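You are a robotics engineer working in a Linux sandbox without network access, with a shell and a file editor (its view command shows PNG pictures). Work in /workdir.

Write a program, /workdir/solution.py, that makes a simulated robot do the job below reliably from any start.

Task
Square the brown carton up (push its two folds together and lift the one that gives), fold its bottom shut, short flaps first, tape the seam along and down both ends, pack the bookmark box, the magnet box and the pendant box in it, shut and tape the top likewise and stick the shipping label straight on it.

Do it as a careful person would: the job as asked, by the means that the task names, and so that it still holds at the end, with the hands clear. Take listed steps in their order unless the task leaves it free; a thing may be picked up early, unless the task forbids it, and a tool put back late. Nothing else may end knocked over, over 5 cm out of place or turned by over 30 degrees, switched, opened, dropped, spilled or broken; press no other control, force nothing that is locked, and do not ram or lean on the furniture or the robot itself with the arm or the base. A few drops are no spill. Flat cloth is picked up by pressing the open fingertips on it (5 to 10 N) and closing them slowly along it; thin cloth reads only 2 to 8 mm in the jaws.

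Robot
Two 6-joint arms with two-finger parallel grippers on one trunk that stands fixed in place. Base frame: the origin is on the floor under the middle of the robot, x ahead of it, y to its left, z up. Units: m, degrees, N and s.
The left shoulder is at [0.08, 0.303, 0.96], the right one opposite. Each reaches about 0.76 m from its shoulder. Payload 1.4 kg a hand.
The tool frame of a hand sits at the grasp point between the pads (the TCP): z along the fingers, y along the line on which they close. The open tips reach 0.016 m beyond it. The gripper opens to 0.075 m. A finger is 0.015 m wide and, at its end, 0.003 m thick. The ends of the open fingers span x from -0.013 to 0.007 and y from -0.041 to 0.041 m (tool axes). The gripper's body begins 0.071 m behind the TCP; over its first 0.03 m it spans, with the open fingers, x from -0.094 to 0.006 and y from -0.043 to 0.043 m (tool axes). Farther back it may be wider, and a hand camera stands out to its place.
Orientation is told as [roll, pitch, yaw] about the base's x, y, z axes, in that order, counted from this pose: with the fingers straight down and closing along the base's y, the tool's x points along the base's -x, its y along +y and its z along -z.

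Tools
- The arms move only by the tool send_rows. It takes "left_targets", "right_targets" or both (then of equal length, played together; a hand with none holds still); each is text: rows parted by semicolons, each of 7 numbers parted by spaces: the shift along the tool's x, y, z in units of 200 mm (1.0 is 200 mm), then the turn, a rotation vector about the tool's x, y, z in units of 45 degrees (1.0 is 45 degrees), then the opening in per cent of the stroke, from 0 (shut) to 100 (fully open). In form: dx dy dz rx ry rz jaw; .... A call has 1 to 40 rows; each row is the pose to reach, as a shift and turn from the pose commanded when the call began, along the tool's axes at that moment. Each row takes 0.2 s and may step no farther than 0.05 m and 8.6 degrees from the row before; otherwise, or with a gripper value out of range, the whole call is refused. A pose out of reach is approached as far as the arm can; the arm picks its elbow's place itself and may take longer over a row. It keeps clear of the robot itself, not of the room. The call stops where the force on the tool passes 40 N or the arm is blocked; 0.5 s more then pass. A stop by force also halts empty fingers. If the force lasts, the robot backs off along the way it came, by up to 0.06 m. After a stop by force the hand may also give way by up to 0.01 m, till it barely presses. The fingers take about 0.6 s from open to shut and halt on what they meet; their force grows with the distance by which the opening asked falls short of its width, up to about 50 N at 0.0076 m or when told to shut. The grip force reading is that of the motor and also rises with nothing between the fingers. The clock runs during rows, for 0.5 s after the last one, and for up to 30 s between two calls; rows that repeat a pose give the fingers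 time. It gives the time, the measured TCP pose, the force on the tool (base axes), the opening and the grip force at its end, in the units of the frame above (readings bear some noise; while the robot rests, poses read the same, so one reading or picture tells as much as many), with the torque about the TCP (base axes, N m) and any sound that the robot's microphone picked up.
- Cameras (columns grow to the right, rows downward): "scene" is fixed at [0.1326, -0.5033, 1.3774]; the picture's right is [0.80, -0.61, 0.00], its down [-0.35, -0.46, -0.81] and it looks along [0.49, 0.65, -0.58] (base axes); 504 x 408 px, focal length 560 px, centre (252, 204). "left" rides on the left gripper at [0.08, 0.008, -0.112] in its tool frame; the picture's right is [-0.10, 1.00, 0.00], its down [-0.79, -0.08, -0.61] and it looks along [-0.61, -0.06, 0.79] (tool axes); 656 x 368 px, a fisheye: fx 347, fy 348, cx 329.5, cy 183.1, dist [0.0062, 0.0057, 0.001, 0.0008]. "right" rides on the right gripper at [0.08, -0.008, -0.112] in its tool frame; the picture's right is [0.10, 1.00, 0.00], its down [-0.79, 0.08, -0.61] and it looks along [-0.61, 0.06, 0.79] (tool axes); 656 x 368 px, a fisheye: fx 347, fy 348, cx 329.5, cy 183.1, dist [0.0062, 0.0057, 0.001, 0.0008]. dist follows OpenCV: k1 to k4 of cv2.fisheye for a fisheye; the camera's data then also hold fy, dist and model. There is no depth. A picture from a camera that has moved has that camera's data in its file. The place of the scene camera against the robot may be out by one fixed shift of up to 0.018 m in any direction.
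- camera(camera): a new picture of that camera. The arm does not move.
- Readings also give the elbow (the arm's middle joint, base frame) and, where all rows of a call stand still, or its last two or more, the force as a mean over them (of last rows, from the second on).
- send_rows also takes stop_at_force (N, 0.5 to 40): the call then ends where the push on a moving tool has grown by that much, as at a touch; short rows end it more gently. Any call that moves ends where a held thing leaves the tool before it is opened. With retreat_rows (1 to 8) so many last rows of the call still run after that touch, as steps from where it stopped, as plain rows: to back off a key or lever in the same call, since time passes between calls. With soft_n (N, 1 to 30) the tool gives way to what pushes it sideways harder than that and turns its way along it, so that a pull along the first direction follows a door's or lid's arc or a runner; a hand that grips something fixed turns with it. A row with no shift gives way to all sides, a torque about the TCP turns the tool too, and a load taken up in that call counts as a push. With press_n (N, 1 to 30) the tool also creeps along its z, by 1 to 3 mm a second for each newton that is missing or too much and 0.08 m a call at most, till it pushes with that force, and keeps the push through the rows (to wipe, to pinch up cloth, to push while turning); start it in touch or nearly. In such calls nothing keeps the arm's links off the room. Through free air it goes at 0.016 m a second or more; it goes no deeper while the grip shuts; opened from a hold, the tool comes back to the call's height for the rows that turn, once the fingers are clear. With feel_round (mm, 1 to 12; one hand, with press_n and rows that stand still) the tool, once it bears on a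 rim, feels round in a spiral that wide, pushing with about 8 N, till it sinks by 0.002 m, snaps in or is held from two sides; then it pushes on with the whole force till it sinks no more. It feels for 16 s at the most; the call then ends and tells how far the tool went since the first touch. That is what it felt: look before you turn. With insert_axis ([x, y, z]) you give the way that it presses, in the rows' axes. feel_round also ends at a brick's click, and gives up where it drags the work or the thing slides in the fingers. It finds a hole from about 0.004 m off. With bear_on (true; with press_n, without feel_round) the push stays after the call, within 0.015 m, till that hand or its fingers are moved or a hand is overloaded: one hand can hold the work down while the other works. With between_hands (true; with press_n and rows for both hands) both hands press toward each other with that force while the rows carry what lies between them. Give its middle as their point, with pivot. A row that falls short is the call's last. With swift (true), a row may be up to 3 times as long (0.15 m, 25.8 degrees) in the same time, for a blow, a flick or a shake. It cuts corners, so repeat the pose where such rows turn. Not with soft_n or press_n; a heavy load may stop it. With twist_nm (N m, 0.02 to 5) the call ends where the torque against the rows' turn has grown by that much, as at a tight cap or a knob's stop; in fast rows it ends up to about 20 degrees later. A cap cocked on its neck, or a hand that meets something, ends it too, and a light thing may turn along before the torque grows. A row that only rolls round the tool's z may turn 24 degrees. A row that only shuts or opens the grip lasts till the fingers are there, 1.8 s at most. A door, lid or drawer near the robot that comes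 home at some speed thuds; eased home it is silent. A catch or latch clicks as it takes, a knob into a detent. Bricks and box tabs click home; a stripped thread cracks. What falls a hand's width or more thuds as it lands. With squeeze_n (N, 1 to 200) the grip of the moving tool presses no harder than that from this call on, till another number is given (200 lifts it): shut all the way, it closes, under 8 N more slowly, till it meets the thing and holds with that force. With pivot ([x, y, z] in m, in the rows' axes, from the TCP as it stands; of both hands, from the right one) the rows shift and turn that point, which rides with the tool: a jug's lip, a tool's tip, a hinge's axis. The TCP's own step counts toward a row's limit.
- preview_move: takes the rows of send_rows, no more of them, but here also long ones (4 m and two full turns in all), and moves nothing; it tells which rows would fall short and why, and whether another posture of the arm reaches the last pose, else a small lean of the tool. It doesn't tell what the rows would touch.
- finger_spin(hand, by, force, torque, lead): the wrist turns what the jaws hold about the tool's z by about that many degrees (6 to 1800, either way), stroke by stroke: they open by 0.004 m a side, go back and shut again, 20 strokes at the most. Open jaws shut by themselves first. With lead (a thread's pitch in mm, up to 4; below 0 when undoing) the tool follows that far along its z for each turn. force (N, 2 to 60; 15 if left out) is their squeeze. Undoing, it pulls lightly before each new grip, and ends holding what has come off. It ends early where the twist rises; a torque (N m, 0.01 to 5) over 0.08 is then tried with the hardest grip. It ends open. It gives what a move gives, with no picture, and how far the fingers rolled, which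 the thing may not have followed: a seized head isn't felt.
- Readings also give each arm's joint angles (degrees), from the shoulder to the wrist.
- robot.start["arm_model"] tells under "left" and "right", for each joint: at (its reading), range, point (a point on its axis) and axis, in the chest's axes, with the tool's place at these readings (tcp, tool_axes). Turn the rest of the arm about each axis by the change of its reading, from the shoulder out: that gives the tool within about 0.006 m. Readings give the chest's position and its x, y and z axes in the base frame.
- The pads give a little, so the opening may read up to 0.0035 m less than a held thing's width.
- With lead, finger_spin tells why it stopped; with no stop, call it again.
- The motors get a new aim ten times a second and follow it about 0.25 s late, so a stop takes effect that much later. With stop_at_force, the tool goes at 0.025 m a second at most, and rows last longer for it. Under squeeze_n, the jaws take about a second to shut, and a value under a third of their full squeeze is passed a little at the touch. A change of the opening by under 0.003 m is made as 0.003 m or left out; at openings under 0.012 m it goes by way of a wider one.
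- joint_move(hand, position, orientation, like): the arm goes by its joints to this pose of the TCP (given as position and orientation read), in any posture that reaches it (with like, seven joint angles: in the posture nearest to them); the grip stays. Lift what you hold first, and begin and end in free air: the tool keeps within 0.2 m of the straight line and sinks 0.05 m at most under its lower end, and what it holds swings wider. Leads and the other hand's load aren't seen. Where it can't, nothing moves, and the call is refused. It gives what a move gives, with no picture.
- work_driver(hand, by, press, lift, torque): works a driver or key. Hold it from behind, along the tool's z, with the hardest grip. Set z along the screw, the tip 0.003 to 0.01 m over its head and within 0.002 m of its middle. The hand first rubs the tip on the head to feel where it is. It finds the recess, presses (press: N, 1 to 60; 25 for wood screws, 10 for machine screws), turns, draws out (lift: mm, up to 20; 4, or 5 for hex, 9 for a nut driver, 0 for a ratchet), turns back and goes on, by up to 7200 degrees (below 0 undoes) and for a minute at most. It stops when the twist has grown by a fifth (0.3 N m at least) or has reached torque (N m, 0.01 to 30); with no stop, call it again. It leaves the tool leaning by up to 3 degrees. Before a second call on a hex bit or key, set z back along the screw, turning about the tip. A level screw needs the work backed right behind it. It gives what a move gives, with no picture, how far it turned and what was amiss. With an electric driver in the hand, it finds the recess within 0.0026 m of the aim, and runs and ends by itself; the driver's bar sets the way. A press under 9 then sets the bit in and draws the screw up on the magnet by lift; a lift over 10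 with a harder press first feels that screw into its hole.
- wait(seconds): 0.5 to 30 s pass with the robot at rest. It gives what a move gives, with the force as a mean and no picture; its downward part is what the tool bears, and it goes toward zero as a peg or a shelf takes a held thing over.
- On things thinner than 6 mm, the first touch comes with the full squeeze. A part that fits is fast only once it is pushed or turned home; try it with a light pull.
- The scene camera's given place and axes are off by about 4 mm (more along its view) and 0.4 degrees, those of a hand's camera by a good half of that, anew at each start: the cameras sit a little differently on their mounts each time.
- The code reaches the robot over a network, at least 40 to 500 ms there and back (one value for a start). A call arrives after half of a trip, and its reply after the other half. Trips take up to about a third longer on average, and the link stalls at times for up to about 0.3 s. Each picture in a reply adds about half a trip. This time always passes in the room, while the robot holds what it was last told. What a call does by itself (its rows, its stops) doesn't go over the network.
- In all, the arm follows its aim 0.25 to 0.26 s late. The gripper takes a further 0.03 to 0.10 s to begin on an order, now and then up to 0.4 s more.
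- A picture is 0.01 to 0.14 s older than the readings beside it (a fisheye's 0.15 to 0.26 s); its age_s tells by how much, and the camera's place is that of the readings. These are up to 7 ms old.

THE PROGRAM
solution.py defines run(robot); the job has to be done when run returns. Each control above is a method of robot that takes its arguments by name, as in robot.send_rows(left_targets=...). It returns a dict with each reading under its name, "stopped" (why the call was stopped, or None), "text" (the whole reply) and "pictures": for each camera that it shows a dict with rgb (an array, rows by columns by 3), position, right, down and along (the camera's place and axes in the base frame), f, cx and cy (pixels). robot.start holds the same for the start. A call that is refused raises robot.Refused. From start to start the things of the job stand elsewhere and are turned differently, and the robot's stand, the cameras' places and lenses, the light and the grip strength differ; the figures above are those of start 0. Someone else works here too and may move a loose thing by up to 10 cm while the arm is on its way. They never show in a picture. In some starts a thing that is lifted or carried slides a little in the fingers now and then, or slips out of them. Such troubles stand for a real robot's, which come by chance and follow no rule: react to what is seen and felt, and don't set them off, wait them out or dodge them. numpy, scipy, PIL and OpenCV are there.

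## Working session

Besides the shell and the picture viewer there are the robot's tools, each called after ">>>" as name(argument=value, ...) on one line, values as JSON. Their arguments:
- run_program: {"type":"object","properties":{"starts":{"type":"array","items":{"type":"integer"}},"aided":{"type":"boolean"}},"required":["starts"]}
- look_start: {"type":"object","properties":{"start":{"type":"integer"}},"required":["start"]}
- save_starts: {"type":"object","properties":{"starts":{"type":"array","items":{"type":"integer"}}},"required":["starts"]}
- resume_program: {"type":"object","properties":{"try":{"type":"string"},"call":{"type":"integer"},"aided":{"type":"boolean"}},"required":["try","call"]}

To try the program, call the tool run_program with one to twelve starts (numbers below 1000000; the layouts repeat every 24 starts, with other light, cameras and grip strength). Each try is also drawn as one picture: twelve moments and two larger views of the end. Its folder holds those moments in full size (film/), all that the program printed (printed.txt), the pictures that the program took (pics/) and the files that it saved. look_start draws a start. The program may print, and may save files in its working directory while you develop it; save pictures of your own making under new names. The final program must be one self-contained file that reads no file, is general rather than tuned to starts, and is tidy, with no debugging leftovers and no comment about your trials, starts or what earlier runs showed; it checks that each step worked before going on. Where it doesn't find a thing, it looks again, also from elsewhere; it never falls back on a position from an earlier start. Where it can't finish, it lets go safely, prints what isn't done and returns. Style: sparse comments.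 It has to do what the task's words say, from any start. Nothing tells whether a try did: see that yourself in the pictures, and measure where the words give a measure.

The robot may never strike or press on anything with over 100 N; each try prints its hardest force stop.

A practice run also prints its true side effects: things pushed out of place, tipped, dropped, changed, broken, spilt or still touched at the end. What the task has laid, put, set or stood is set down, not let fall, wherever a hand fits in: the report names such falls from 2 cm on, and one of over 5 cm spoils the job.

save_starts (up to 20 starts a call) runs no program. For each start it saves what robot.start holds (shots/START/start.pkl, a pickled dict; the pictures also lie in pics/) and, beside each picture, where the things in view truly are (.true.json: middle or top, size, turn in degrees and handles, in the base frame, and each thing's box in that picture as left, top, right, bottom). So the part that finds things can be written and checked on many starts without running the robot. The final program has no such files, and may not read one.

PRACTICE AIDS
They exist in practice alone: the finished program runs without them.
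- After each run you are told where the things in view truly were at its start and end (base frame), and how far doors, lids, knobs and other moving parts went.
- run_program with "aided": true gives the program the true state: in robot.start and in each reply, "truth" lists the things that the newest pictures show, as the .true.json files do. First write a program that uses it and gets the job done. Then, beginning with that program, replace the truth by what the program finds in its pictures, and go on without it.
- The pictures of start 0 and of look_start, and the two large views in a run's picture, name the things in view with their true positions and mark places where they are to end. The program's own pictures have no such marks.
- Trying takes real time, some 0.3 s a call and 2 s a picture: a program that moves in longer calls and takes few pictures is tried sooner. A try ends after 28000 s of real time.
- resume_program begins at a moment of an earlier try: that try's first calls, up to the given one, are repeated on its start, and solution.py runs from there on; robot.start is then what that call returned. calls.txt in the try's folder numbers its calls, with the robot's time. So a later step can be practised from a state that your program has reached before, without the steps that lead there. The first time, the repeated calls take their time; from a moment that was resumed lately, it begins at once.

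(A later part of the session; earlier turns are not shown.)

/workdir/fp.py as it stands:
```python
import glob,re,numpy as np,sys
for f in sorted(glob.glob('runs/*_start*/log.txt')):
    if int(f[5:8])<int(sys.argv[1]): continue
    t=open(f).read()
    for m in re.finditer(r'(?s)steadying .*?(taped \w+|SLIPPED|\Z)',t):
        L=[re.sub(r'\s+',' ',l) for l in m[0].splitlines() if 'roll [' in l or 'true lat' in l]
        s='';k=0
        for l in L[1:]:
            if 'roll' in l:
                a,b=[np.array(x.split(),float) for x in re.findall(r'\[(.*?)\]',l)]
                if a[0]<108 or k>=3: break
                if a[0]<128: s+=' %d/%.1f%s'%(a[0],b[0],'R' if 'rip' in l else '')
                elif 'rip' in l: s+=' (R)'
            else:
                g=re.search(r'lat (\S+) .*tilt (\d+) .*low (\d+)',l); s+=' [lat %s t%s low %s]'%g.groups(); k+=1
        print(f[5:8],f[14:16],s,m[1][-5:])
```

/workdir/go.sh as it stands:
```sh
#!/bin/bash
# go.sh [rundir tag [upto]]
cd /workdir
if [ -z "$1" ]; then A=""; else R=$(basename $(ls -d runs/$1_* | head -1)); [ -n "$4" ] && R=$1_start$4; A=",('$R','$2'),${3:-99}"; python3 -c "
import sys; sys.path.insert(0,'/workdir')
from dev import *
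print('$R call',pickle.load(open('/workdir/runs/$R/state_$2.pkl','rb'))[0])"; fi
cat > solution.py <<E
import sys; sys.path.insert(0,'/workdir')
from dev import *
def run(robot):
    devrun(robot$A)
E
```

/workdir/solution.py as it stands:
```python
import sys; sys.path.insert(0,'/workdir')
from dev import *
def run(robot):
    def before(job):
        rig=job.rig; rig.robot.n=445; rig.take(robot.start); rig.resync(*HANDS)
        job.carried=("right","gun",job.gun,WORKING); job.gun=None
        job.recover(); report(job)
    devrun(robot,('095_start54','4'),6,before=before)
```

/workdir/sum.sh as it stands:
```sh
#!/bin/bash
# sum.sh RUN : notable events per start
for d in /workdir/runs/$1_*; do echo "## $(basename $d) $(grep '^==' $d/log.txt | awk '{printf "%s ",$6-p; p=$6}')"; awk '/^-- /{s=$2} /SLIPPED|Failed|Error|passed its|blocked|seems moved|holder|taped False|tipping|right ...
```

```bash
cd /workdir; sed 's/  */ /g; s/o=0.0//g' runs/103_start54/log.txt | grep -v "fit \|merit" | cut -c1-170 | tail -n +19 | head -70
```

```text
 true lat -11 (mine 3) tilt 91 (mine 90.6) handle lat -14 (mine 1) low 139
 roll [131. 1. 128.] [-0.043 0.905 1.1 ] 
 roll [109. 0. 132.] [4.41 0.023 1.3 ] 
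 roll [108. 1. 131.] [ 6.207 -0.091 0. ] 
 roll [106. 2. 152.] [ 5.789 1.238 -1.9 ] 
 true lat -28 (mine 2) tilt 91 (mine 90.5) handle lat -31 (mine -0) low 140
 roll [134. 0. 127.] [-0.943 -2.245 0. ] 
 roll [107. -0. 131.] [4.885 1.195 2. ] rip
 roll [105. 2. 130.] [ 5.776 -0.565 2.3 ] 
 roll [104. 3. 151.] [ 7.616 0.021 -1.4 ] rip
 true lat 3 (mine 3) tilt 91 (mine 90.7) handle lat 0 (mine 0) low 139
 !#528 {'heard': 'rip, rip'}
 roll [ 89. -6. 188.] [ 0.998 -0.063 3.9 ] rip, rip
 !#529 {'heard': 'rip, rip'}
 roll [ 18. -2. 186.] [ 1.884 -0.319 7.8 ] rip, rip
 true lat 2 (mine -2) tilt 90 (mine 89.3) handle lat 2 (mine 0) low 178
 !#533 {'heard': 'rip, rip, rip'}
 !#534 {'heard': 'rip, rip'}
 roll [-90. -0. 187.] [ 3.43 -1.218 6.3 ] rip, rip, riprip, rip
 roll [-124. -3. 167.] [-0.998 0.063 1.9 ] rip
 roll [-118. -4. 161.] [-2.764 -0.928 0. ] rip
 roll [-116. -1. 129.] [-2.353 -2.357 2.3 ] rip
 roll [-134. -2. 133.] [1.809 0.086 1.2 ] 
 !#543 {'heard': 'snap'}
 roll [-51. 2. 288.] [-1.322 1.286 1.6 ] snap
 taped True kb=90 fb=90 lb=90 lW=88 rb=90
 tape left 6/6 [0.352 0.73 0.715 0.35 ]
 tape left 15/15 [0.349 0.548 0.528 0.35 ]
 tape right 15/15 [0.359 0.547 0.535 0.34 ]
 carton true-in-frame [ 8. -4. 126.] yaw -1.5 z-axis [1. 0.08 0. ] kb=90 fb=90 lb=90 lW=88 rb=90 | b -9 13 1.3 | m -9 10 0.9 | p -2 11 1.0 | gun 10 16 1.0
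 cpu 8
== 5 done at call 556, 927 s
-- 6 turning it over 03:35:02
 pitches [[25, 25, 25, 25, 25, 25, 25, 25], [25, 25, 25, 25, 25, 25, 25, 25]]
[#559 934s] squeezed | l p=[ 0.408 -0.004 0.872] e=[-1. 10. -8.] F=[-0.5 4.6 2.2]  | r p=[ 0.43 -0.247 0.867] e=[ 5. -8. -6.] F=[ 2.3 -6.3 0.1] 
 carton true-in-frame [ 20. 30. 140.] yaw -2.3 z-axis [ 0.05 0.05 -1. ] kb=90 fb=90 lb=90 lW=88 rb=90 | b -9 13 1.3 | m -9 10 0.9 | p -2 11 1.0 | gun 10 16 1.0
[#561 937s] top | l p=[ 0.484 -0.007 0.942] e=[ 2. 10. -9.] F=[-2.7 4.9 -1.1]  | r p=[ 0.499 -0.251 0.94 ] e=[ 3. -11. -6.] F=[-2.3 -4. -1.4] 
 tape right 0/15 [0.352 0.325 0.327 0.34 ]
 tape left 4/15 [0.361 0.365 0.335 0.342]
 tape right 13/15 [0.313 0.397 0.399 0.232]
 tape left 9/15 [0.366 0.423 0.393 0.356]
 tape right 0/0 
 tape left 0/15 [0.352 0.355 0.334 0.357]
 carton true-in-frame [ 7. 33. 79.] yaw -0.7 z-axis [ 0. -0. -1.] kb=90 fb=90 lb=90 lW=88 rb=90 | b -9 13 1.3 | m -9 10 0.9 | p -2 11 1.0 | gun 10 16 1.0
 pitches [[32, 32, 32, 30, 18, 18, 18], [32, 32, 32, 30, 18, 18, 18]]
[#579 968s] squeezed | l p=[ 0.464 -0.011 0.833] e=[-1. 10. -8.] F=[0.2 4.1 1.2]  | r p=[ 0.487 -0.254 0.829] e=[ 6. -10. -5.] F=[ 0.6 -5.6 -1. ] 
 carton true-in-frame [ 9. 14. 103.] yaw -1.1 z-axis [-0.97 -0.07 -0.22] kb=90 fb=90 lb=90 lW=88 rb=90 | b -9 13 1.3 | m -9 10 0.9 | p -2 11 1.0 | gun 10 16 1.0
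[#581 970s] top | l p=[ 0.474 -0.01 0.886] e=[ 0. 12. -12.] F=[-0.5 4.8 -1.9]  | r p=[ 0.494 -0.253 0.884] e=[ 3. -10. -7.] F=[ 0.4 -3.7 -1.6] 
 tape right 0/15 [0.378 0.335 0.331 0.346]
 tape left 0/15 [0.37 0.363 0.362 0.361]
 tape right 0/15 [0.354 0.345 0.351 0.35 ]
 tape left 0/15 [0.355 0.352 0.37 0.372]
 tape right 14/15 [0.369 0.465 0.434 0.364]
 tape left 15/15 [0.33 0.449 0.436 0.347]
 carton true-in-frame [11. -3. 52.] yaw -1.2 z-axis [-1. -0.08 0. ] kb=90 fb=90 lb=90 lW=88 rb=90 | b -9 13 1.3 | m -9 10 0.9 | p -2 11 1.0 | gun 10 16 1.0
[#593 1002s] feel | r p=[ 0.471 -0.157 0.878] e=[-1. 1. 3.] F=[ 0. -0.2 0.2] 
 carton true-in-frame [12. -4. 52.] yaw -1.5 z-axis [-1. -0.08 0. ] kb=90 fb=90 lb=90 lW=88 rb=90 | b -9 13 1.3 | m -9 10 0.9 | p -2 11 1.0 | gun 10 16 1.0
 cpu 5
== 6 done at call 601, 1012 s
```

```bash
cd /workdir && ./go.sh; cat solution.py
```

```text
import sys; sys.path.insert(0,'/workdir')
from dev import *
def run(robot):
    devrun(robot)
```

>>> run_program(starts=[74,75,76,77,80,91,92,93], aided=true)

```text
start 74: the program ran to its end; ended at 1393 s after 756 calls; force stops 0; side effects: none; picture: runs/104_start74/film.png
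truly, at the start (base frame, m): brown carton middle [0.387, -0.099, 0.742], turned -88.0 degrees; bookmark box middle [0.514, 0.237, 0.751], turned 109.0 degrees; brown carton inside top [0.343, -0.101, 0.818], turned -88.0 degrees; magnet box middle [0.372, 0.143, 0.755], turned 20.0 degrees; pendant box middle [0.52, 0.079, 0.757], turned 164.0 degrees; shipping label middle [0.649, 0.108, 0.815], turned -101.0 degrees; brown carton left bottom flap middle [0.301, -0.067, 0.748], turned to 0.0 degrees (shut 90.0, open 0.0); brown carton front bottom flap middle [0.299, -0.102, 0.742], turned to 0.0 degrees (shut 90.0, open 0.0); brown carton left wall middle [0.386, -0.064, 0.748], turned to 2.0 degrees (shut 90.0, open 0.0); brown carton back bottom flap middle [0.305, -0.252, 0.751], turned to 0.0 degrees (shut 90.0, open 0.0); brown carton back wall middle [0.394, -0.249, 0.751], turned to 178.0 degrees (shut 90.0, open 0.0); brown carton left top flap middle [0.471, -0.06, 0.748], turned to 0.0 degrees (shut 90.0, open 0.0); brown carton front top flap middle [0.476, -0.095, 0.742], turned to 0.0 degrees (shut 90.0, open 0.0); brown carton back top flap middle [0.482, -0.245, 0.751], turned to 0.0 degrees (shut 90.0, open 0.0); label feeder middle [0.675, 0.103, 0.777], turned -101.0 degrees
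truly, at the end (base frame, m): brown carton middle [0.511, -0.117, 0.792], turned -89.0 degrees; shipping label middle [0.405, -0.127, 0.845], turned -178.0 degrees; brown carton right top flap middle [0.435, -0.191, 0.839], turned to 90.0 degrees (shut 90.0, open 0.0); brown carton back top flap middle [0.395, -0.118, 0.843], turned to 90.3 degrees (shut 90.0, open 0.0); brown carton right wall middle [0.435, -0.229, 0.792], turned to 89.9 degrees (shut 90.0, open 0.0); brown carton front top flap middle [0.473, -0.117, 0.843], turned to 90.2 degrees (shut 90.0, open 0.0); brown carton back wall middle [0.357, -0.118, 0.792], turned to 90.1 degrees (shut 90.0, open 0.0); brown carton left top flap middle [0.433, -0.044, 0.839], turned to 90.0 degrees (shut 90.0, open 0.0); brown carton left wall middle [0.433, -0.006, 0.792], turned to 89.9 degrees (shut 90.0, open 0.0); red tape gun middle [0.527, -0.46, 0.769], turned -4.0 degrees
truly, parts that move: brown carton left bottom flap turns from 90 (shut) to 0 (open) degrees: 0 at the start, 0 to 141.5 on the way, 89.7 at the end; brown carton front bottom flap turns from 90 (shut) to 0 (open) degrees: 0 at the start, 0 to 90.3 on the way, 90 at the end; brown carton left wall turns from 90 (shut) to 0 (open) degrees: 2 at the start, 2 to 135 on the way, 89.9 at the end; brown carton back bottom flap turns from 90 (shut) to 0 (open) degrees: 0 at the start, 0 to 90.3 on the way, 90 at the end; brown carton back wall turns from 90 (shut) to 0 (open) degrees: 178 at the start, 45 to 178 on the way, 90.1 at the end; brown carton left top flap turns from 90 (shut) to 0 (open) degrees: 0 at the start, 0 to 138.3 on the way, 90 at the end; brown carton front top flap turns from 90 (shut) to 0 (open) degrees: 0 at the start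, -1.9 to 90.3 on the way, 90.2 at the end; brown carton back top flap turns from 90 (shut) to 0 (open) degrees: 0 at the start, -0.5 to 90.3 on the way, 90.3 at the end

start 75: the program ran to its end; ended at 1423 s after 793 calls; force stops 0; side effects: none; picture: runs/104_start75/film.png
truly, at the start (base frame, m): brown carton middle [0.396, -0.034, 0.742], turned -89.0 degrees; bookmark box middle [0.454, 0.222, 0.751], turned 93.0 degrees; brown carton inside top [0.352, -0.035, 0.818], turned -89.0 degrees; magnet box middle [0.348, 0.168, 0.755], turned 49.0 degrees; pendant box middle [0.578, -0.185, 0.757], turned 68.0 degrees; shipping label middle [0.563, 0.078, 0.815], turned -55.0 degrees; brown carton back bottom flap middle [0.311, -0.186, 0.751], turned to 0.0 degrees (shut 90.0, open 0.0); brown carton front bottom flap middle [0.308, -0.036, 0.742], turned to 0.0 degrees (shut 90.0, open 0.0); brown carton back wall middle [0.4, -0.184, 0.751], turned to 178.0 degrees (shut 90.0, open 0.0); brown carton left bottom flap middle [0.311, -0.001, 0.748], turned to 0.0 degrees (shut 90.0, open 0.0); brown carton right bottom flap middle [0.316, -0.221, 0.744], turned to -0.0 degrees (shut 90.0, open 0.0); brown carton left wall middle [0.396, 0.001, 0.748], turned to 2.0 degrees (shut 90.0, open 0.0); brown carton right wall middle [0.401, -0.219, 0.744], turned to 2.0 degrees (shut 90.0, open 0.0); brown carton back top flap middle [0.489, -0.182, 0.751], turned to 0.0 degrees (shut 90.0, open 0.0); brown carton front top flap middle [0.485, -0.032, 0.742], turned to 0.0 degrees (shut 90.0, open 0.0); brown carton left top flap middle [0.48, 0.003, 0.748], turned to 0.0 degrees (shut 90.0, open 0.0)
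truly, at the end (base frame, m): brown carton middle [0.532, -0.222, 0.792], turned -81.0 degrees; shipping label middle [0.429, -0.243, 0.845], turned -171.0 degrees; brown carton back top flap middle [0.418, -0.241, 0.843], turned to 90.3 degrees (shut 90.0, open 0.0); brown carton right top flap middle [0.467, -0.307, 0.839], turned to 90.0 degrees (shut 90.0, open 0.0); brown carton front top flap middle [0.495, -0.228, 0.843], turned to 90.1 degrees (shut 90.0, open 0.0); brown carton left top flap middle [0.446, -0.161, 0.839], turned to 90.0 degrees (shut 90.0, open 0.0); brown carton back wall middle [0.381, -0.246, 0.792], turned to 90.4 degrees (shut 90.0, open 0.0); brown carton right wall middle [0.473, -0.345, 0.792], turned to 89.6 degrees (shut 90.0, open 0.0); brown carton left wall middle [0.44, -0.124, 0.792], turned to 89.6 degrees (shut 90.0, open 0.0); brown carton back bottom flap middle [0.418, -0.241, 0.742], turned to 90.0 degrees (shut 90.0, open 0.0); label feeder middle [0.584, 0.093, 0.777], turned -55.0 degrees; red tape gun middle [0.587, -0.549, 0.769], turned -9.0 degrees
truly, parts that move: brown carton back bottom flap turns from 90 (shut) to 0 (open) degrees: 0 at the start, 0 to 90.3 on the way, 90 at the end; brown carton front bottom flap turns from 90 (shut) to 0 (open) degrees: 0 at the start, 0 to 90.3 on the way, 90 at the end; brown carton back wall turns from 90 (shut) to 0 (open) degrees: 178 at the start, 45 to 178 on the way, 90.4 at the end; brown carton left bottom flap turns from 90 (shut) to 0 (open) degrees: 0 at the start, 0 to 140.1 on the way, 89.7 at the end; brown carton right bottom flap turns from 90 (shut) to 0 (open) degrees: -0 at the start, -0 to 138 on the way, 89.7 at the end; brown carton left wall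 turns from 90 (shut) to 0 (open) degrees: 2 at the start, 2 to 135 on the way, 89.6 at the end; brown carton right wall turns from 90 (shut) to 0 (open) degrees: 2 at the start, 2 to 135 on the way, 89.6 at the end; brown carton back top flap turns from 90 (shut) to 0 (open) degrees: 0 at the start, -2.6 to 90.3 on the way, 90.3 at the end

start 76: the program ran to its end; ended at 1240 s after 710 calls; force stops 1, the hardest at 42 N; side effects: none; picture: runs/104_start76/film.png
truly, at the start (base frame, m): brown carton middle [0.506, -0.089, 0.742], turned -113.0 degrees; bookmark box middle [0.491, 0.227, 0.751], turned 0.0 degrees; brown carton inside top [0.464, -0.071, 0.818], turned -113.0 degrees; magnet box middle [0.386, 0.135, 0.755], turned -134.0 degrees; pendant box middle [0.547, 0.106, 0.757], turned 30.0 degrees; shipping label middle [0.649, 0.19, 0.815], turned -75.0 degrees; brown carton back bottom flap middle [0.366, -0.193, 0.751], turned to 0.0 degrees (shut 90.0, open 0.0); brown carton right bottom flap middle [0.356, -0.227, 0.744], turned to -0.0 degrees (shut 90.0, open 0.0); brown carton front bottom flap middle [0.424, -0.054, 0.742], turned to 0.0 degrees (shut 90.0, open 0.0); brown carton left bottom flap middle [0.441, -0.024, 0.748], turned to 0.0 degrees (shut 90.0, open 0.0); brown carton back wall middle [0.448, -0.227, 0.751], turned to 178.0 degrees (shut 90.0, open 0.0); brown carton right wall middle [0.434, -0.26, 0.744], turned to 2.0 degrees (shut 90.0, open 0.0); label feeder middle [0.674, 0.197, 0.777], turned -75.0 degrees; brown carton left wall middle [0.519, -0.056, 0.748], turned to 2.0 degrees (shut 90.0, open 0.0); brown carton back top flap middle [0.53, -0.261, 0.751], turned to 0.0 degrees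 (shut 90.0, open 0.0); brown carton right top flap middle [0.513, -0.292, 0.744], turned to -0.0 degrees (shut 90.0, open 0.0)
truly, at the end (base frame, m): brown carton middle [0.521, -0.133, 0.792], turned -90.0 degrees; shipping label middle [0.413, -0.137, 0.845], turned -180.0 degrees; brown carton right top flap middle [0.444, -0.206, 0.839], turned to 90.0 degrees (shut 90.0, open 0.0); brown carton back top flap middle [0.406, -0.133, 0.843], turned to 90.3 degrees (shut 90.0, open 0.0); brown carton right wall middle [0.443, -0.245, 0.792], turned to 89.8 degrees (shut 90.0, open 0.0); brown carton front top flap middle [0.483, -0.133, 0.843], turned to 90.1 degrees (shut 90.0, open 0.0); brown carton back wall middle [0.367, -0.132, 0.792], turned to 90.2 degrees (shut 90.0, open 0.0); brown carton left wall middle [0.445, -0.021, 0.792], turned to 89.8 degrees (shut 90.0, open 0.0); red tape gun middle [0.594, -0.398, 0.769], turned 19.0 degrees; label feeder middle [0.674, 0.196, 0.777], turned -75.0 degrees
truly, parts that move: brown carton back bottom flap turns from 90 (shut) to 0 (open) degrees: 0 at the start, 0 to 90.3 on the way, 90 at the end; brown carton right bottom flap turns from 90 (shut) to 0 (open) degrees: -0 at the start, -0 to 134.5 on the way, 89.7 at the end; brown carton front bottom flap turns from 90 (shut) to 0 (open) degrees: 0 at the start, 0 to 90.3 on the way, 90 at the end; brown carton left bottom flap turns from 90 (shut) to 0 (open) degrees: 0 at the start, 0 to 133.8 on the way, 89.7 at the end; brown carton back wall turns from 90 (shut) to 0 (open) degrees: 178 at the start, 45 to 178 on the way, 90.2 at the end; brown carton right wall turns from 90 (shut) to 0 (open) degrees: 2 at the start, 2 to 135 on the way,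 89.8 at the end; brown carton left wall turns from 90 (shut) to 0 (open) degrees: 2 at the start, 2 to 135 on the way, 89.8 at the end; brown carton back top flap turns from 90 (shut) to 0 (open) degrees: 0 at the start, -1.9 to 90.3 on the way, 90.3 at the end

start 77: the program ran to its end; ended at 1258 s after 737 calls; force stops 0; side effects: none; picture: runs/104_start77/film.png
truly, at the start (base frame, m): bookmark box middle [0.465, 0.306, 0.751], turned -47.0 degrees; brown carton inside top [0.474, 0.053, 0.818], turned -123.0 degrees; magnet box middle [0.335, 0.264, 0.755], turned 115.0 degrees; pendant box middle [0.671, 0.118, 0.757], turned 124.0 degrees; shipping label middle [0.643, 0.242, 0.815], turned -87.0 degrees; brown carton back bottom flap middle [0.355, -0.048, 0.751], turned to 0.0 degrees (shut 90.0, open 0.0); brown carton right bottom flap middle [0.339, -0.08, 0.744], turned to -0.0 degrees (shut 90.0, open 0.0); brown carton back wall middle [0.429, -0.097, 0.751], turned to 178.0 degrees (shut 90.0, open 0.0); brown carton front bottom flap middle [0.437, 0.077, 0.742], turned to 0.0 degrees (shut 90.0, open 0.0); brown carton back top flap middle [0.503, -0.146, 0.751], turned to 0.0 degrees (shut 90.0, open 0.0); brown carton left bottom flap middle [0.46, 0.104, 0.748], turned to 0.0 degrees (shut 90.0, open 0.0); brown carton left wall middle [0.531, 0.058, 0.748], turned to 2.0 degrees (shut 90.0, open 0.0); brown carton front top flap middle [0.586, -0.021, 0.742], turned to 0.0 degrees (shut 90.0, open 0.0); brown carton left top flap middle [0.602, 0.011, 0.748], turned to 0.0 degrees (shut 90.0, open 0.0)
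truly, at the end (base frame, m): brown carton middle [0.506, -0.133, 0.792], turned -92.0 degrees; shipping label middle [0.396, -0.131, 0.845], turned 180.0 degrees; brown carton right top flap middle [0.427, -0.205, 0.839], turned to 90.0 degrees (shut 90.0, open 0.0); brown carton back top flap middle [0.391, -0.132, 0.843], turned to 90.3 degrees (shut 90.0, open 0.0); brown carton right wall middle [0.426, -0.244, 0.792], turned to 89.2 degrees (shut 90.0, open 0.0); brown carton front top flap middle [0.468, -0.132, 0.843], turned to 90.2 degrees (shut 90.0, open 0.0); brown carton back wall middle [0.353, -0.131, 0.792], turned to 90.8 degrees (shut 90.0, open 0.0); brown carton left top flap middle [0.432, -0.058, 0.839], turned to 90.0 degrees (shut 90.0, open 0.0); red tape gun middle [0.573, -0.386, 0.769], turned -1.0 degrees; label feeder middle [0.669, 0.243, 0.777], turned -87.0 degrees
truly, parts that move: brown carton back bottom flap turns from 90 (shut) to 0 (open) degrees: 0 at the start, 0 to 90.3 on the way, 90 at the end; brown carton right bottom flap turns from 90 (shut) to 0 (open) degrees: -0 at the start, -0 to 134.6 on the way, 89.7 at the end; brown carton back wall turns from 90 (shut) to 0 (open) degrees: 178 at the start, 45 to 178 on the way, 90.8 at the end; brown carton front bottom flap turns from 90 (shut) to 0 (open) degrees: 0 at the start, 0 to 90.3 on the way, 90 at the end; brown carton back top flap turns from 90 (shut) to 0 (open) degrees: 0 at the start, 0 to 90.3 on the way, 90.3 at the end; brown carton left bottom flap turns from 90 (shut) to 0 (open) degrees: 0 at the start, 0 to 136 on the way, 89.7 at the end; brown carton left wall turns from 90 (shut) to 0 (open) degrees: 2 at the start, 2 to 135 on the way, 89.2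 at the end; brown carton front top flap turns from 90 (shut) to 0 (open) degrees: 0 at the start, -1.2 to 90.3 on the way, 90.2 at the end

start 80: the program ran to its end; ended at 1203 s after 674 calls; force stops 0; side effects: none; picture: runs/104_start80/film.png
truly, at the start (base frame, m): brown carton middle [0.376, -0.109, 0.742], turned -71.0 degrees; bookmark box middle [0.515, 0.172, 0.751], turned -111.0 degrees; brown carton inside top [0.333, -0.123, 0.818], turned -71.0 degrees; magnet box middle [0.349, 0.135, 0.755], turned 18.0 degrees; pendant box middle [0.585, -0.11, 0.757], turned -163.0 degrees; shipping label middle [0.641, 0.085, 0.815], turned -63.0 degrees; brown carton left bottom flap middle [0.284, -0.103, 0.748], turned to 0.0 degrees (shut 90.0, open 0.0); brown carton front bottom flap middle [0.292, -0.138, 0.742], turned to 0.0 degrees (shut 90.0, open 0.0); brown carton left wall middle [0.364, -0.075, 0.748], turned to 2.0 degrees (shut 90.0, open 0.0); brown carton left top flap middle [0.444, -0.048, 0.748], turned to 0.0 degrees (shut 90.0, open 0.0); brown carton back bottom flap middle [0.341, -0.279, 0.751], turned to 0.0 degrees (shut 90.0, open 0.0); brown carton front top flap middle [0.46, -0.079, 0.742], turned to 0.0 degrees (shut 90.0, open 0.0); brown carton back wall middle [0.425, -0.25, 0.751], turned to 178.0 degrees (shut 90.0, open 0.0); brown carton right bottom flap middle [0.356, -0.311, 0.744], turned to -0.0 degrees (shut 90.0, open 0.0); brown carton right wall middle [0.436, -0.284, 0.744], turned to 2.0 degrees (shut 90.0, open 0.0); brown carton back top flap middle [0.509, -0.221, 0.751], turned to 0.0 degrees (shut 90.0, open 0.0)
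truly, at the end (base frame, m): brown carton middle [0.476, -0.182, 0.792], turned -84.0 degrees; shipping label middle [0.377, -0.197, 0.845], turned -176.0 degrees; brown carton right top flap middle [0.407, -0.263, 0.839], turned to 89.9 degrees (shut 90.0, open 0.0); brown carton back top flap middle [0.361, -0.195, 0.843], turned to 90.3 degrees (shut 90.0, open 0.0); brown carton front top flap middle [0.438, -0.186, 0.843], turned to 90.2 degrees (shut 90.0, open 0.0); brown carton right wall middle [0.412, -0.301, 0.792], turned to 89.8 degrees (shut 90.0, open 0.0); brown carton back wall middle [0.323, -0.199, 0.792], turned to 90.2 degrees (shut 90.0, open 0.0); brown carton left top flap middle [0.391, -0.117, 0.839], turned to 89.9 degrees (shut 90.0, open 0.0); brown carton left wall middle [0.387, -0.079, 0.792], turned to 89.8 degrees (shut 90.0, open 0.0); red tape gun middle [0.516, -0.522, 0.769], turned -6.0 degrees; label feeder middle [0.664, 0.097, 0.777], turned -63.0 degrees
truly, parts that move: brown carton left bottom flap turns from 90 (shut) to 0 (open) degrees: 0 at the start, 0 to 141.1 on the way, 89.7 at the end; brown carton front bottom flap turns from 90 (shut) to 0 (open) degrees: 0 at the start, 0 to 90.3 on the way, 90 at the end; brown carton left wall turns from 90 (shut) to 0 (open) degrees: 2 at the start, 2 to 135 on the way, 89.8 at the end; brown carton left top flap turns from 90 (shut) to 0 (open) degrees: 0 at the start, 0 to 140.2 on the way, 89.9 at the end; brown carton back bottom flap turns from 90 (shut) to 0 (open) degrees: 0 at the start, 0 to 90.3 on the way, 90 at the end; brown carton front top flap turns from 90 (shut) to 0 (open) degrees: 0 at the start, -2.2 to 90.3 on the way, 90.2 at the end; brown carton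 back wall turns from 90 (shut) to 0 (open) degrees: 178 at the start, 45 to 178 on the way, 90.2 at the end; brown carton right bottom flap turns from 90 (shut) to 0 (open) degrees: -0 at the start, -0 to 140.6 on the way, 89.8 at the end

start 91: the program ran to its end; ended at 1375 s after 698 calls; force stops 0; side effects: none; picture: runs/104_start91/film.png
truly, at the start (base frame, m): brown carton middle [0.435, -0.005, 0.742], turned -90.0 degrees; bookmark box middle [0.498, 0.222, 0.751], turned 97.0 degrees; brown carton inside top [0.39, -0.005, 0.818], turned -90.0 degrees; magnet box middle [0.325, 0.236, 0.755], turned -41.0 degrees; pendant box middle [0.606, 0.106, 0.757], turned 83.0 degrees; shipping label middle [0.585, 0.21, 0.815], turned -90.0 degrees; brown carton front bottom flap middle [0.346, -0.005, 0.742], turned to 0.0 degrees (shut 90.0, open 0.0); brown carton left bottom flap middle [0.35, 0.03, 0.748], turned to 0.0 degrees (shut 90.0, open 0.0); brown carton back bottom flap middle [0.346, -0.155, 0.751], turned to 0.0 degrees (shut 90.0, open 0.0); brown carton left wall middle [0.435, 0.03, 0.748], turned to 2.0 degrees (shut 90.0, open 0.0); brown carton right bottom flap middle [0.35, -0.19, 0.744], turned to -0.0 degrees (shut 90.0, open 0.0); brown carton back wall middle [0.435, -0.155, 0.751], turned to 178.0 degrees (shut 90.0, open 0.0); brown carton left top flap middle [0.52, 0.03, 0.748], turned to 0.0 degrees (shut 90.0, open 0.0); brown carton right wall middle [0.435, -0.19, 0.744], turned to 2.0 degrees (shut 90.0, open 0.0); label feeder middle [0.611, 0.21, 0.777], turned -90.0 degrees; brown carton front top flap middle [0.524, -0.005, 0.742], turned to 0.0 degrees (shut 90.0, open 0.0)
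truly, at the end (base frame, m): brown carton middle [0.494, -0.143, 0.792], turned -92.0 degrees; shipping label middle [0.392, -0.151, 0.845], turned 180.0 degrees; brown carton right top flap middle [0.414, -0.215, 0.839], turned to 90.0 degrees (shut 90.0, open 0.0); brown carton back top flap middle [0.378, -0.141, 0.843], turned to 90.3 degrees (shut 90.0, open 0.0); brown carton right wall middle [0.413, -0.253, 0.792], turned to 89.4 degrees (shut 90.0, open 0.0); brown carton front top flap middle [0.456, -0.142, 0.843], turned to 90.2 degrees (shut 90.0, open 0.0); brown carton back wall middle [0.34, -0.14, 0.792], turned to 90.6 degrees (shut 90.0, open 0.0); brown carton left top flap middle [0.419, -0.068, 0.839], turned to 90.0 degrees (shut 90.0, open 0.0); red tape gun middle [0.489, -0.42, 0.769], turned 2.0 degrees; label feeder middle [0.611, 0.21, 0.777], turned -90.0 degrees
truly, parts that move: brown carton front bottom flap turns from 90 (shut) to 0 (open) degrees: 0 at the start, 0 to 90.3 on the way, 90 at the end; brown carton left bottom flap turns from 90 (shut) to 0 (open) degrees: 0 at the start, 0 to 135.3 on the way, 89.7 at the end; brown carton back bottom flap turns from 90 (shut) to 0 (open) degrees: 0 at the start, 0 to 90.3 on the way, 90 at the end; brown carton left wall turns from 90 (shut) to 0 (open) degrees: 2 at the start, 2 to 135 on the way, 89.4 at the end; brown carton right bottom flap turns from 90 (shut) to 0 (open) degrees: -0 at the start, -0 to 136.3 on the way, 89.7 at the end; brown carton back wall turns from 90 (shut) to 0 (open) degrees: 178 at the start, 45 to 178 on the way, 90.6 at the end; brown carton left top flap turns from 90 (shut) to 0 (open) degrees: 0 at the start, 0 to 136.3 on the way, 90 at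 the end; brown carton right wall turns from 90 (shut) to 0 (open) degrees: 2 at the start, 2 to 135 on the way, 89.4 at the end

start 92: the program ran to its end; ended at 1513 s after 802 calls; force stops 0; side effects: none; picture: runs/104_start92/film.png
truly, at the start (base frame, m): bookmark box middle [0.432, 0.315, 0.751], turned 77.0 degrees; brown carton inside top [0.44, -0.005, 0.818], turned -90.0 degrees; magnet box middle [0.4, 0.18, 0.755], turned -6.0 degrees; pendant box middle [0.544, 0.267, 0.757], turned -76.0 degrees; shipping label middle [0.635, 0.21, 0.815], turned -90.0 degrees; brown carton front bottom flap middle [0.396, -0.005, 0.742], turned to 0.0 degrees (shut 90.0, open 0.0); brown carton left bottom flap middle [0.4, 0.03, 0.748], turned to 0.0 degrees (shut 90.0, open 0.0); brown carton back bottom flap middle [0.396, -0.155, 0.751], turned to 0.0 degrees (shut 90.0, open 0.0); brown carton right bottom flap middle [0.4, -0.19, 0.744], turned to -0.0 degrees (shut 90.0, open 0.0); brown carton left wall middle [0.485, 0.03, 0.748], turned to 2.0 degrees (shut 90.0, open 0.0); brown carton back wall middle [0.485, -0.155, 0.751], turned to 178.0 degrees (shut 90.0, open 0.0); brown carton right wall middle [0.485, -0.19, 0.744], turned to 2.0 degrees (shut 90.0, open 0.0); brown carton left top flap middle [0.57, 0.03, 0.748], turned to 0.0 degrees (shut 90.0, open 0.0); brown carton front top flap middle [0.574, -0.005, 0.742], turned to 0.0 degrees (shut 90.0, open 0.0); brown carton back top flap middle [0.574, -0.155, 0.751], turned to 0.0 degrees (shut 90.0, open 0.0); brown carton right top flap middle [0.57, -0.19, 0.744], turned to -0.0 degrees (shut 90.0, open 0.0)
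truly, at the end (base frame, m): brown carton middle [0.503, -0.127, 0.792], turned -91.0 degrees; shipping label middle [0.395, -0.131, 0.845], turned 180.0 degrees; brown carton right top flap middle [0.425, -0.2, 0.839], turned to 90.0 degrees (shut 90.0, open 0.0); brown carton back top flap middle [0.388, -0.126, 0.843], turned to 90.3 degrees (shut 90.0, open 0.0); brown carton right wall middle [0.424, -0.238, 0.792], turned to 89.4 degrees (shut 90.0, open 0.0); brown carton front top flap middle [0.465, -0.126, 0.843], turned to 90.1 degrees (shut 90.0, open 0.0); brown carton back wall middle [0.349, -0.125, 0.792], turned to 90.6 degrees (shut 90.0, open 0.0); brown carton left top flap middle [0.428, -0.052, 0.839], turned to 90.0 degrees (shut 90.0, open 0.0); brown carton left wall middle [0.428, -0.014, 0.792], turned to 89.4 degrees (shut 90.0, open 0.0); red tape gun middle [0.539, -0.419, 0.769], turned 3.0 degrees; label feeder middle [0.661, 0.21, 0.777], turned -90.0 degrees
truly, parts that move: brown carton front bottom flap turns from 90 (shut) to 0 (open) degrees: 0 at the start, 0 to 90.3 on the way, 90 at the end; brown carton left bottom flap turns from 90 (shut) to 0 (open) degrees: 0 at the start, 0 to 134 on the way, 89.7 at the end; brown carton back bottom flap turns from 90 (shut) to 0 (open) degrees: 0 at the start, 0 to 90.3 on the way, 90 at the end; brown carton right bottom flap turns from 90 (shut) to 0 (open) degrees: -0 at the start, -0 to 136.7 on the way, 89.7 at the end; brown carton left wall turns from 90 (shut) to 0 (open) degrees: 2 at the start, 2 to 135 on the way, 89.4 at the end; brown carton back wall turns from 90 (shut) to 0 (open) degrees: 178 at the start, 45 to 178 on the way, 90.6 at the end; brown carton right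 wall turns from 90 (shut) to 0 (open) degrees: 2 at the start, 2 to 135 on the way, 89.4 at the end; brown carton left top flap turns from 90 (shut) to 0 (open) degrees: 0 at the start, -0.7 to 130.2 on the way, 90 at the end

start 93: the program ran to its end; ended at 1227 s after 698 calls; force stops 0; side effects: none; picture: runs/104_start93/film.png
truly, at the start (base frame, m): bookmark box middle [0.429, 0.165, 0.751], turned -74.0 degrees; brown carton inside top [0.369, -0.06, 0.818], turned -115.0 degrees; magnet box middle [0.31, 0.154, 0.755], turned -19.0 degrees; pendant box middle [0.591, -0.165, 0.757], turned 159.0 degrees; shipping label middle [0.534, 0.174, 0.815], turned -78.0 degrees; brown carton back wall middle [0.345, -0.215, 0.751], turned to 178.0 degrees (shut 90.0, open 0.0); brown carton right wall middle [0.33, -0.247, 0.744], turned to 2.0 degrees (shut 90.0, open 0.0); brown carton back bottom flap middle [0.265, -0.177, 0.751], turned to 0.0 degrees (shut 90.0, open 0.0); brown carton back top flap middle [0.426, -0.253, 0.751], turned to 0.0 degrees (shut 90.0, open 0.0); brown carton right bottom flap middle [0.254, -0.21, 0.744], turned to -0.0 degrees (shut 90.0, open 0.0); brown carton right top flap middle [0.407, -0.283, 0.744], turned to -0.0 degrees (shut 90.0, open 0.0); brown carton front bottom flap middle [0.329, -0.041, 0.742], turned to 0.0 degrees (shut 90.0, open 0.0); brown carton left wall middle [0.425, -0.048, 0.748], turned to 2.0 degrees (shut 90.0, open 0.0); brown carton front top flap middle [0.49, -0.118, 0.742], turned to 0.0 degrees (shut 90.0, open 0.0); brown carton left bottom flap middle [0.348, -0.011, 0.748], turned to 0.0 degrees (shut 90.0, open 0.0); brown carton left top flap middle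 [0.502, -0.084, 0.748], turned to 0.0 degrees (shut 90.0, open 0.0)
truly, at the end (base frame, m): brown carton middle [0.494, -0.121, 0.792], turned -94.0 degrees; shipping label middle [0.385, -0.126, 0.845], turned 176.0 degrees; brown carton right top flap middle [0.412, -0.19, 0.839], turned to 90.0 degrees (shut 90.0, open 0.0); brown carton right wall middle [0.409, -0.228, 0.792], turned to 89.5 degrees (shut 90.0, open 0.0); brown carton back top flap middle [0.379, -0.114, 0.843], turned to 90.3 degrees (shut 90.0, open 0.0); brown carton front top flap middle [0.456, -0.118, 0.843], turned to 90.2 degrees (shut 90.0, open 0.0); brown carton back wall middle [0.341, -0.111, 0.792], turned to 90.5 degrees (shut 90.0, open 0.0); brown carton left top flap middle [0.423, -0.043, 0.839], turned to 90.0 degrees (shut 90.0, open 0.0); label feeder middle [0.559, 0.18, 0.777], turned -78.0 degrees; brown carton left wall middle [0.426, -0.005, 0.792], turned to 89.5 degrees (shut 90.0, open 0.0); red tape gun middle [0.477, -0.562, 0.769], turned 1.0 degrees
truly, parts that move: brown carton back wall turns from 90 (shut) to 0 (open) degrees: 178 at the start, 45 to 178 on the way, 90.5 at the end; brown carton right wall turns from 90 (shut) to 0 (open) degrees: 2 at the start, 2 to 135 on the way, 89.5 at the end; brown carton back bottom flap turns from 90 (shut) to 0 (open) degrees: 0 at the start, 0 to 90.3 on the way, 90 at the end; brown carton back top flap turns from 90 (shut) to 0 (open) degrees: 0 at the start, -0.3 to 90.3 on the way, 90.3 at the end; brown carton right bottom flap turns from 90 (shut) to 0 (open) degrees: -0 at the start, -0 to 139.6 on the way, 89.7 at the end; brown carton right top flap turns from 90 (shut) to 0 (open) degrees: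 -0 at the start, -0 to 138.8 on the way, 90 at the end; brown carton front bottom flap turns from 90 (shut) to 0 (open) degrees: 0 at the start, 0 to 90.3 on the way, 90 at the end; brown carton left wall turns from 90 (shut) to 0 (open) degrees: 2 at the start, 2 to 135 on the way, 89.5 at the end
```

```bash
cd /workdir; ./sum.sh 104 | cut -c1-200; python3 su.py 104; python3 fp.py 104
```

```text
## 104_start74 64 26 53 21 215 57 45 50 32 32 57 56 16 30 2 
 4: holder left [ 0.004 -0.003]
 4: holder right [-0.009 0.057]
 4: holder left [ 0.001 -0.052]
## 104_start75 64 37 53 21 232 55 45 56 32 19 55 57 16 49 2 
 4: holder None [0.005 0.04 ]
 4: holder right [0.005 0.054]
 4: holder right [0.004 0. ]
 4: holder left [ 0.003 -0.042]
## 104_start76 64 40 54 21 112 57 45 44 62 19 87 55 16 32 2 
 4: holder right [0.007 0.052]
 10: holder None [0.003 0.002]
 13: !#689 {'stopped in row 8 (left hand)': 'the force on the tool passed its limit at 42 N (the readings are from after the stop)
## 104_start77 64 59 54 21 164 59 45 33 32 35 59 64 16 30 2 
 4: holder None [0.001 0.044]
 4: holder right [0.005 0.052]
 11: taped False kb=90 kt=90 fb=90 ft=90 lb=90 lt=90 lW=89 rb=90 rt=90
## 104_start80 64 37 55 21 128 55 45 33 32 19 59 58 16 50 2 
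 4: holder right [-0.003 0.02 ]
 4: holder left [ 0.004 -0.011]
 11: !#583 {'left hand out of reach, approached as far as the arm can': 'row 10 (row 10: the arm would meet the other arm; short b
 11: travel off left out of reach [ 0.115 13.803] [0.022 0.03 0.108]
## 104_start91 64 38 54 21 105 55 45 34 32 44 90 68 16 30 2 
 4: holder right [0.011 0.048]
 10: holder left [-0.001 -0.01 ]
## 104_start92 64 26 54 21 166 57 45 33 56 36 132 64 16 30 2 
 4: holder None [0.012 0.052]
 4: holder right [0.008 0.058]
 10: holder left [-0.005 -0.016]
 11: taped False kb=90 kt=90 fb=90 ft=90 lb=90 lt=90 lW=89 rb=90 rt=90
## 104_start93 64 68 53 21 119 61 45 33 19 19 91 56 16 31 2 
 4: holder right [0.012 0.051]
 10: holder left [-0.001 -0.009]
104_start74 felt  -3.7  -1.6 dz 0 tilt 81 rel yaw   1.1 d  -4 lW 93 90 90 span 245
104_start75 felt  -4.6  -0.5 dz 3 tilt 77 rel yaw  -0.3 d   1 lW 92 89 88 span 246
104_start76 felt  -2.7   0.4 dz 2 tilt 77 rel yaw   0.7 d  -3 lW 92 90 90 span 244
104_start77 felt  -4.3   1.0 dz 3 tilt 77 rel yaw   0.3 d  -1 lW 92 91 91 span 245
104_start80 felt  -2.3  -5.7 dz -2 tilt 84 rel yaw  -2.5 d  10 lW 93 89 89 span 246
104_start91 felt  -2.6  -3.4 dz 1 tilt 76 rel yaw  -2.0 d   8 lW 93 90 90 span 245
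104_start92 felt  -4.8  -3.2 dz -1 tilt 74 rel yaw   2.0 d  -8 lW 93 88 88 span 244
104_start93 felt  -3.1  -2.0 dz 0 tilt 73 rel yaw  -0.9 d   3 lW 93 88 87 span 245
104 74  117/5.4R 117/5.5 114/4.1R [lat 7 t90 low 139]  True
104 74  115/4.5R 113/6.0 113/6.8R [lat 10 t90 low 64]  True
104 75  119/6.1 118/3.5R [lat -7 t90 low 129] 114/4.0R  True
104 75  117/6.0R 117/6.7R 117/6.4R [lat 1 t92 low 70]  True
104 76  120/4.0 120/4.4R [lat 0 t90 low 133]  True
104 76  122/5.7R 122/5.3R [lat 5 t90 low 63]  True
104 77  117/5.3 116/5.6 115/5.6R [lat -2 t90 low 134]  True
104 77  119/5.6R 118/5.2R [lat -2 t90 low 61] False
104 80  117/6.4R 117/5.6 115/6.1R [lat 0 t91 low 141]  True
104 80  116/3.3R 116/5.8 116/5.2R [lat 3 t91 low 68]  True
104 91  118/4.5R 116/5.7R [lat -3 t90 low 137]  True
104 91  120/6.4R 119/6.6R [lat 3 t91 low 66]  True
104 92  119/4.5R 118/3.9R [lat 8 t91 low 133]  True
104 92  118/5.1R 117/6.2R [lat 10 t90 low 59] 118/3.1R 117/5.9R [lat -6 t90 low 61] False
104 93  118/6.1R 117/6.3R [lat -8 t90 low 141]  True
104 93  117/3.6R 116/6.2 116/4.7R [lat 7 t91 low 69]  True
```

```bash
cd /workdir && ls && cp -r src src_ctx19 && wc -l src/*.py && cat go.sh && cat sum.sh
```

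```text
__pycache__
build.py
crop.py
dev.py
dry.out
dry.py
dry.txt
e1.py
e2.py
e3.py
e4.py
e5.py
e6.py
e7.py
e8.py
e9.py
ed.py
fp.py
go.sh
guns.pkl
jx.py
layouts.pkl
lg.sh
lift.py
marks.pkl
mont.py
o1.txt
o2.txt
olddev.py
pics
pics.py
recog.pkl
rl.py
runs
sh.sh
shots
sl.sh
solution.py
src
src_ctx10
src_ctx11
src_ctx12
src_ctx13
src_ctx14
src_ctx15
src_ctx16
src_ctx17
src_ctx18
src_ctx7
src_ctx9
start0
su.py
sum.sh
t1.py
t10.py
t11.py
t12.py
t13.py
t14.py
t15.py
t16.py
t17.py
t18.py
t19.py
t2.py
t20.py
t21.py
t22.py
t23.py
t3.py
t30.py
t31.py
t32.py
t33.py
t34.py
t35.py
t36.py
t37.py
t38.py
t39.py
t4.py
t40.py
t41.py
t42.py
t43.py
t44.py
t45.py
t46.py
t47.py
t48.py
t49.py
t5.py
t50.py
t51.py
t52.py
t53.py
t54.py
t55.py
t56.py
t57.py
t58.py
t59.py
t5b.py
t6.py
t60.py
t61.py
t62.py
t63.py
t64.py
t65.py
t66.py
t67.py
t68.py
t69.py
t7.py
t70.py
t71.py
t72.py
t73.py
t73b.py
t74.py
t75.py
t76.py
t77.py
t78.py
t8.py
t80.py
t81.py
t82.py
t83.py
t84.py
t85.py
t86.py
t87.py
t88.py
t89.py
t9.py
t90.py
t91.py
tx.py
v
   118 src/a_base.py
    90 src/b_arm.py
    84 src/c_cam.py
   140 src/d_rig.py
   114 src/e_space.py
   138 src/f_fit.py
   305 src/g_things.py
    97 src/h_calib.py
   211 src/i_poses.py
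   260 src/j_place.py
   238 src/k_boxes.py
   313 src/l_gun.py
   571 src/m_job.py
  2679 total
#!/bin/bash
# go.sh [rundir tag [upto]]
cd /workdir
if [ -z "$1" ]; then A=""; else R=$(basename $(ls -d runs/$1_* | head -1)); [ -n "$4" ] && R=$1_start$4; A=",('$R','$2'),${3:-99}"; python3 -c "
import sys; sys.path.insert(0,'/workdir')
from dev import *
print('$R call',pickle.load(open('/workdir/runs/$R/state_$2.pkl','rb'))[0])"; fi
cat > solution.py <<E
import sys; sys.path.insert(0,'/workdir')
from dev import *
def run(robot):
    devrun(robot$A)
E
#!/bin/bash
# sum.sh RUN : notable events per start
for d in /workdir/runs/$1_*; do echo "## $(basename $d) $(grep '^==' $d/log.txt | awk '{printf "%s ",$6-p; p=$6}')"; awk '/^-- /{s=$2} /SLIPPED|Failed|Error|passed its|blocked|seems moved|holder|taped False|tipping|righting|thud|out of reach/{print "  "s": "$0}' $d/log.txt | sed 's/  */ /g' | cut -c1-${W:-130} | head -${T:-8}; done
```

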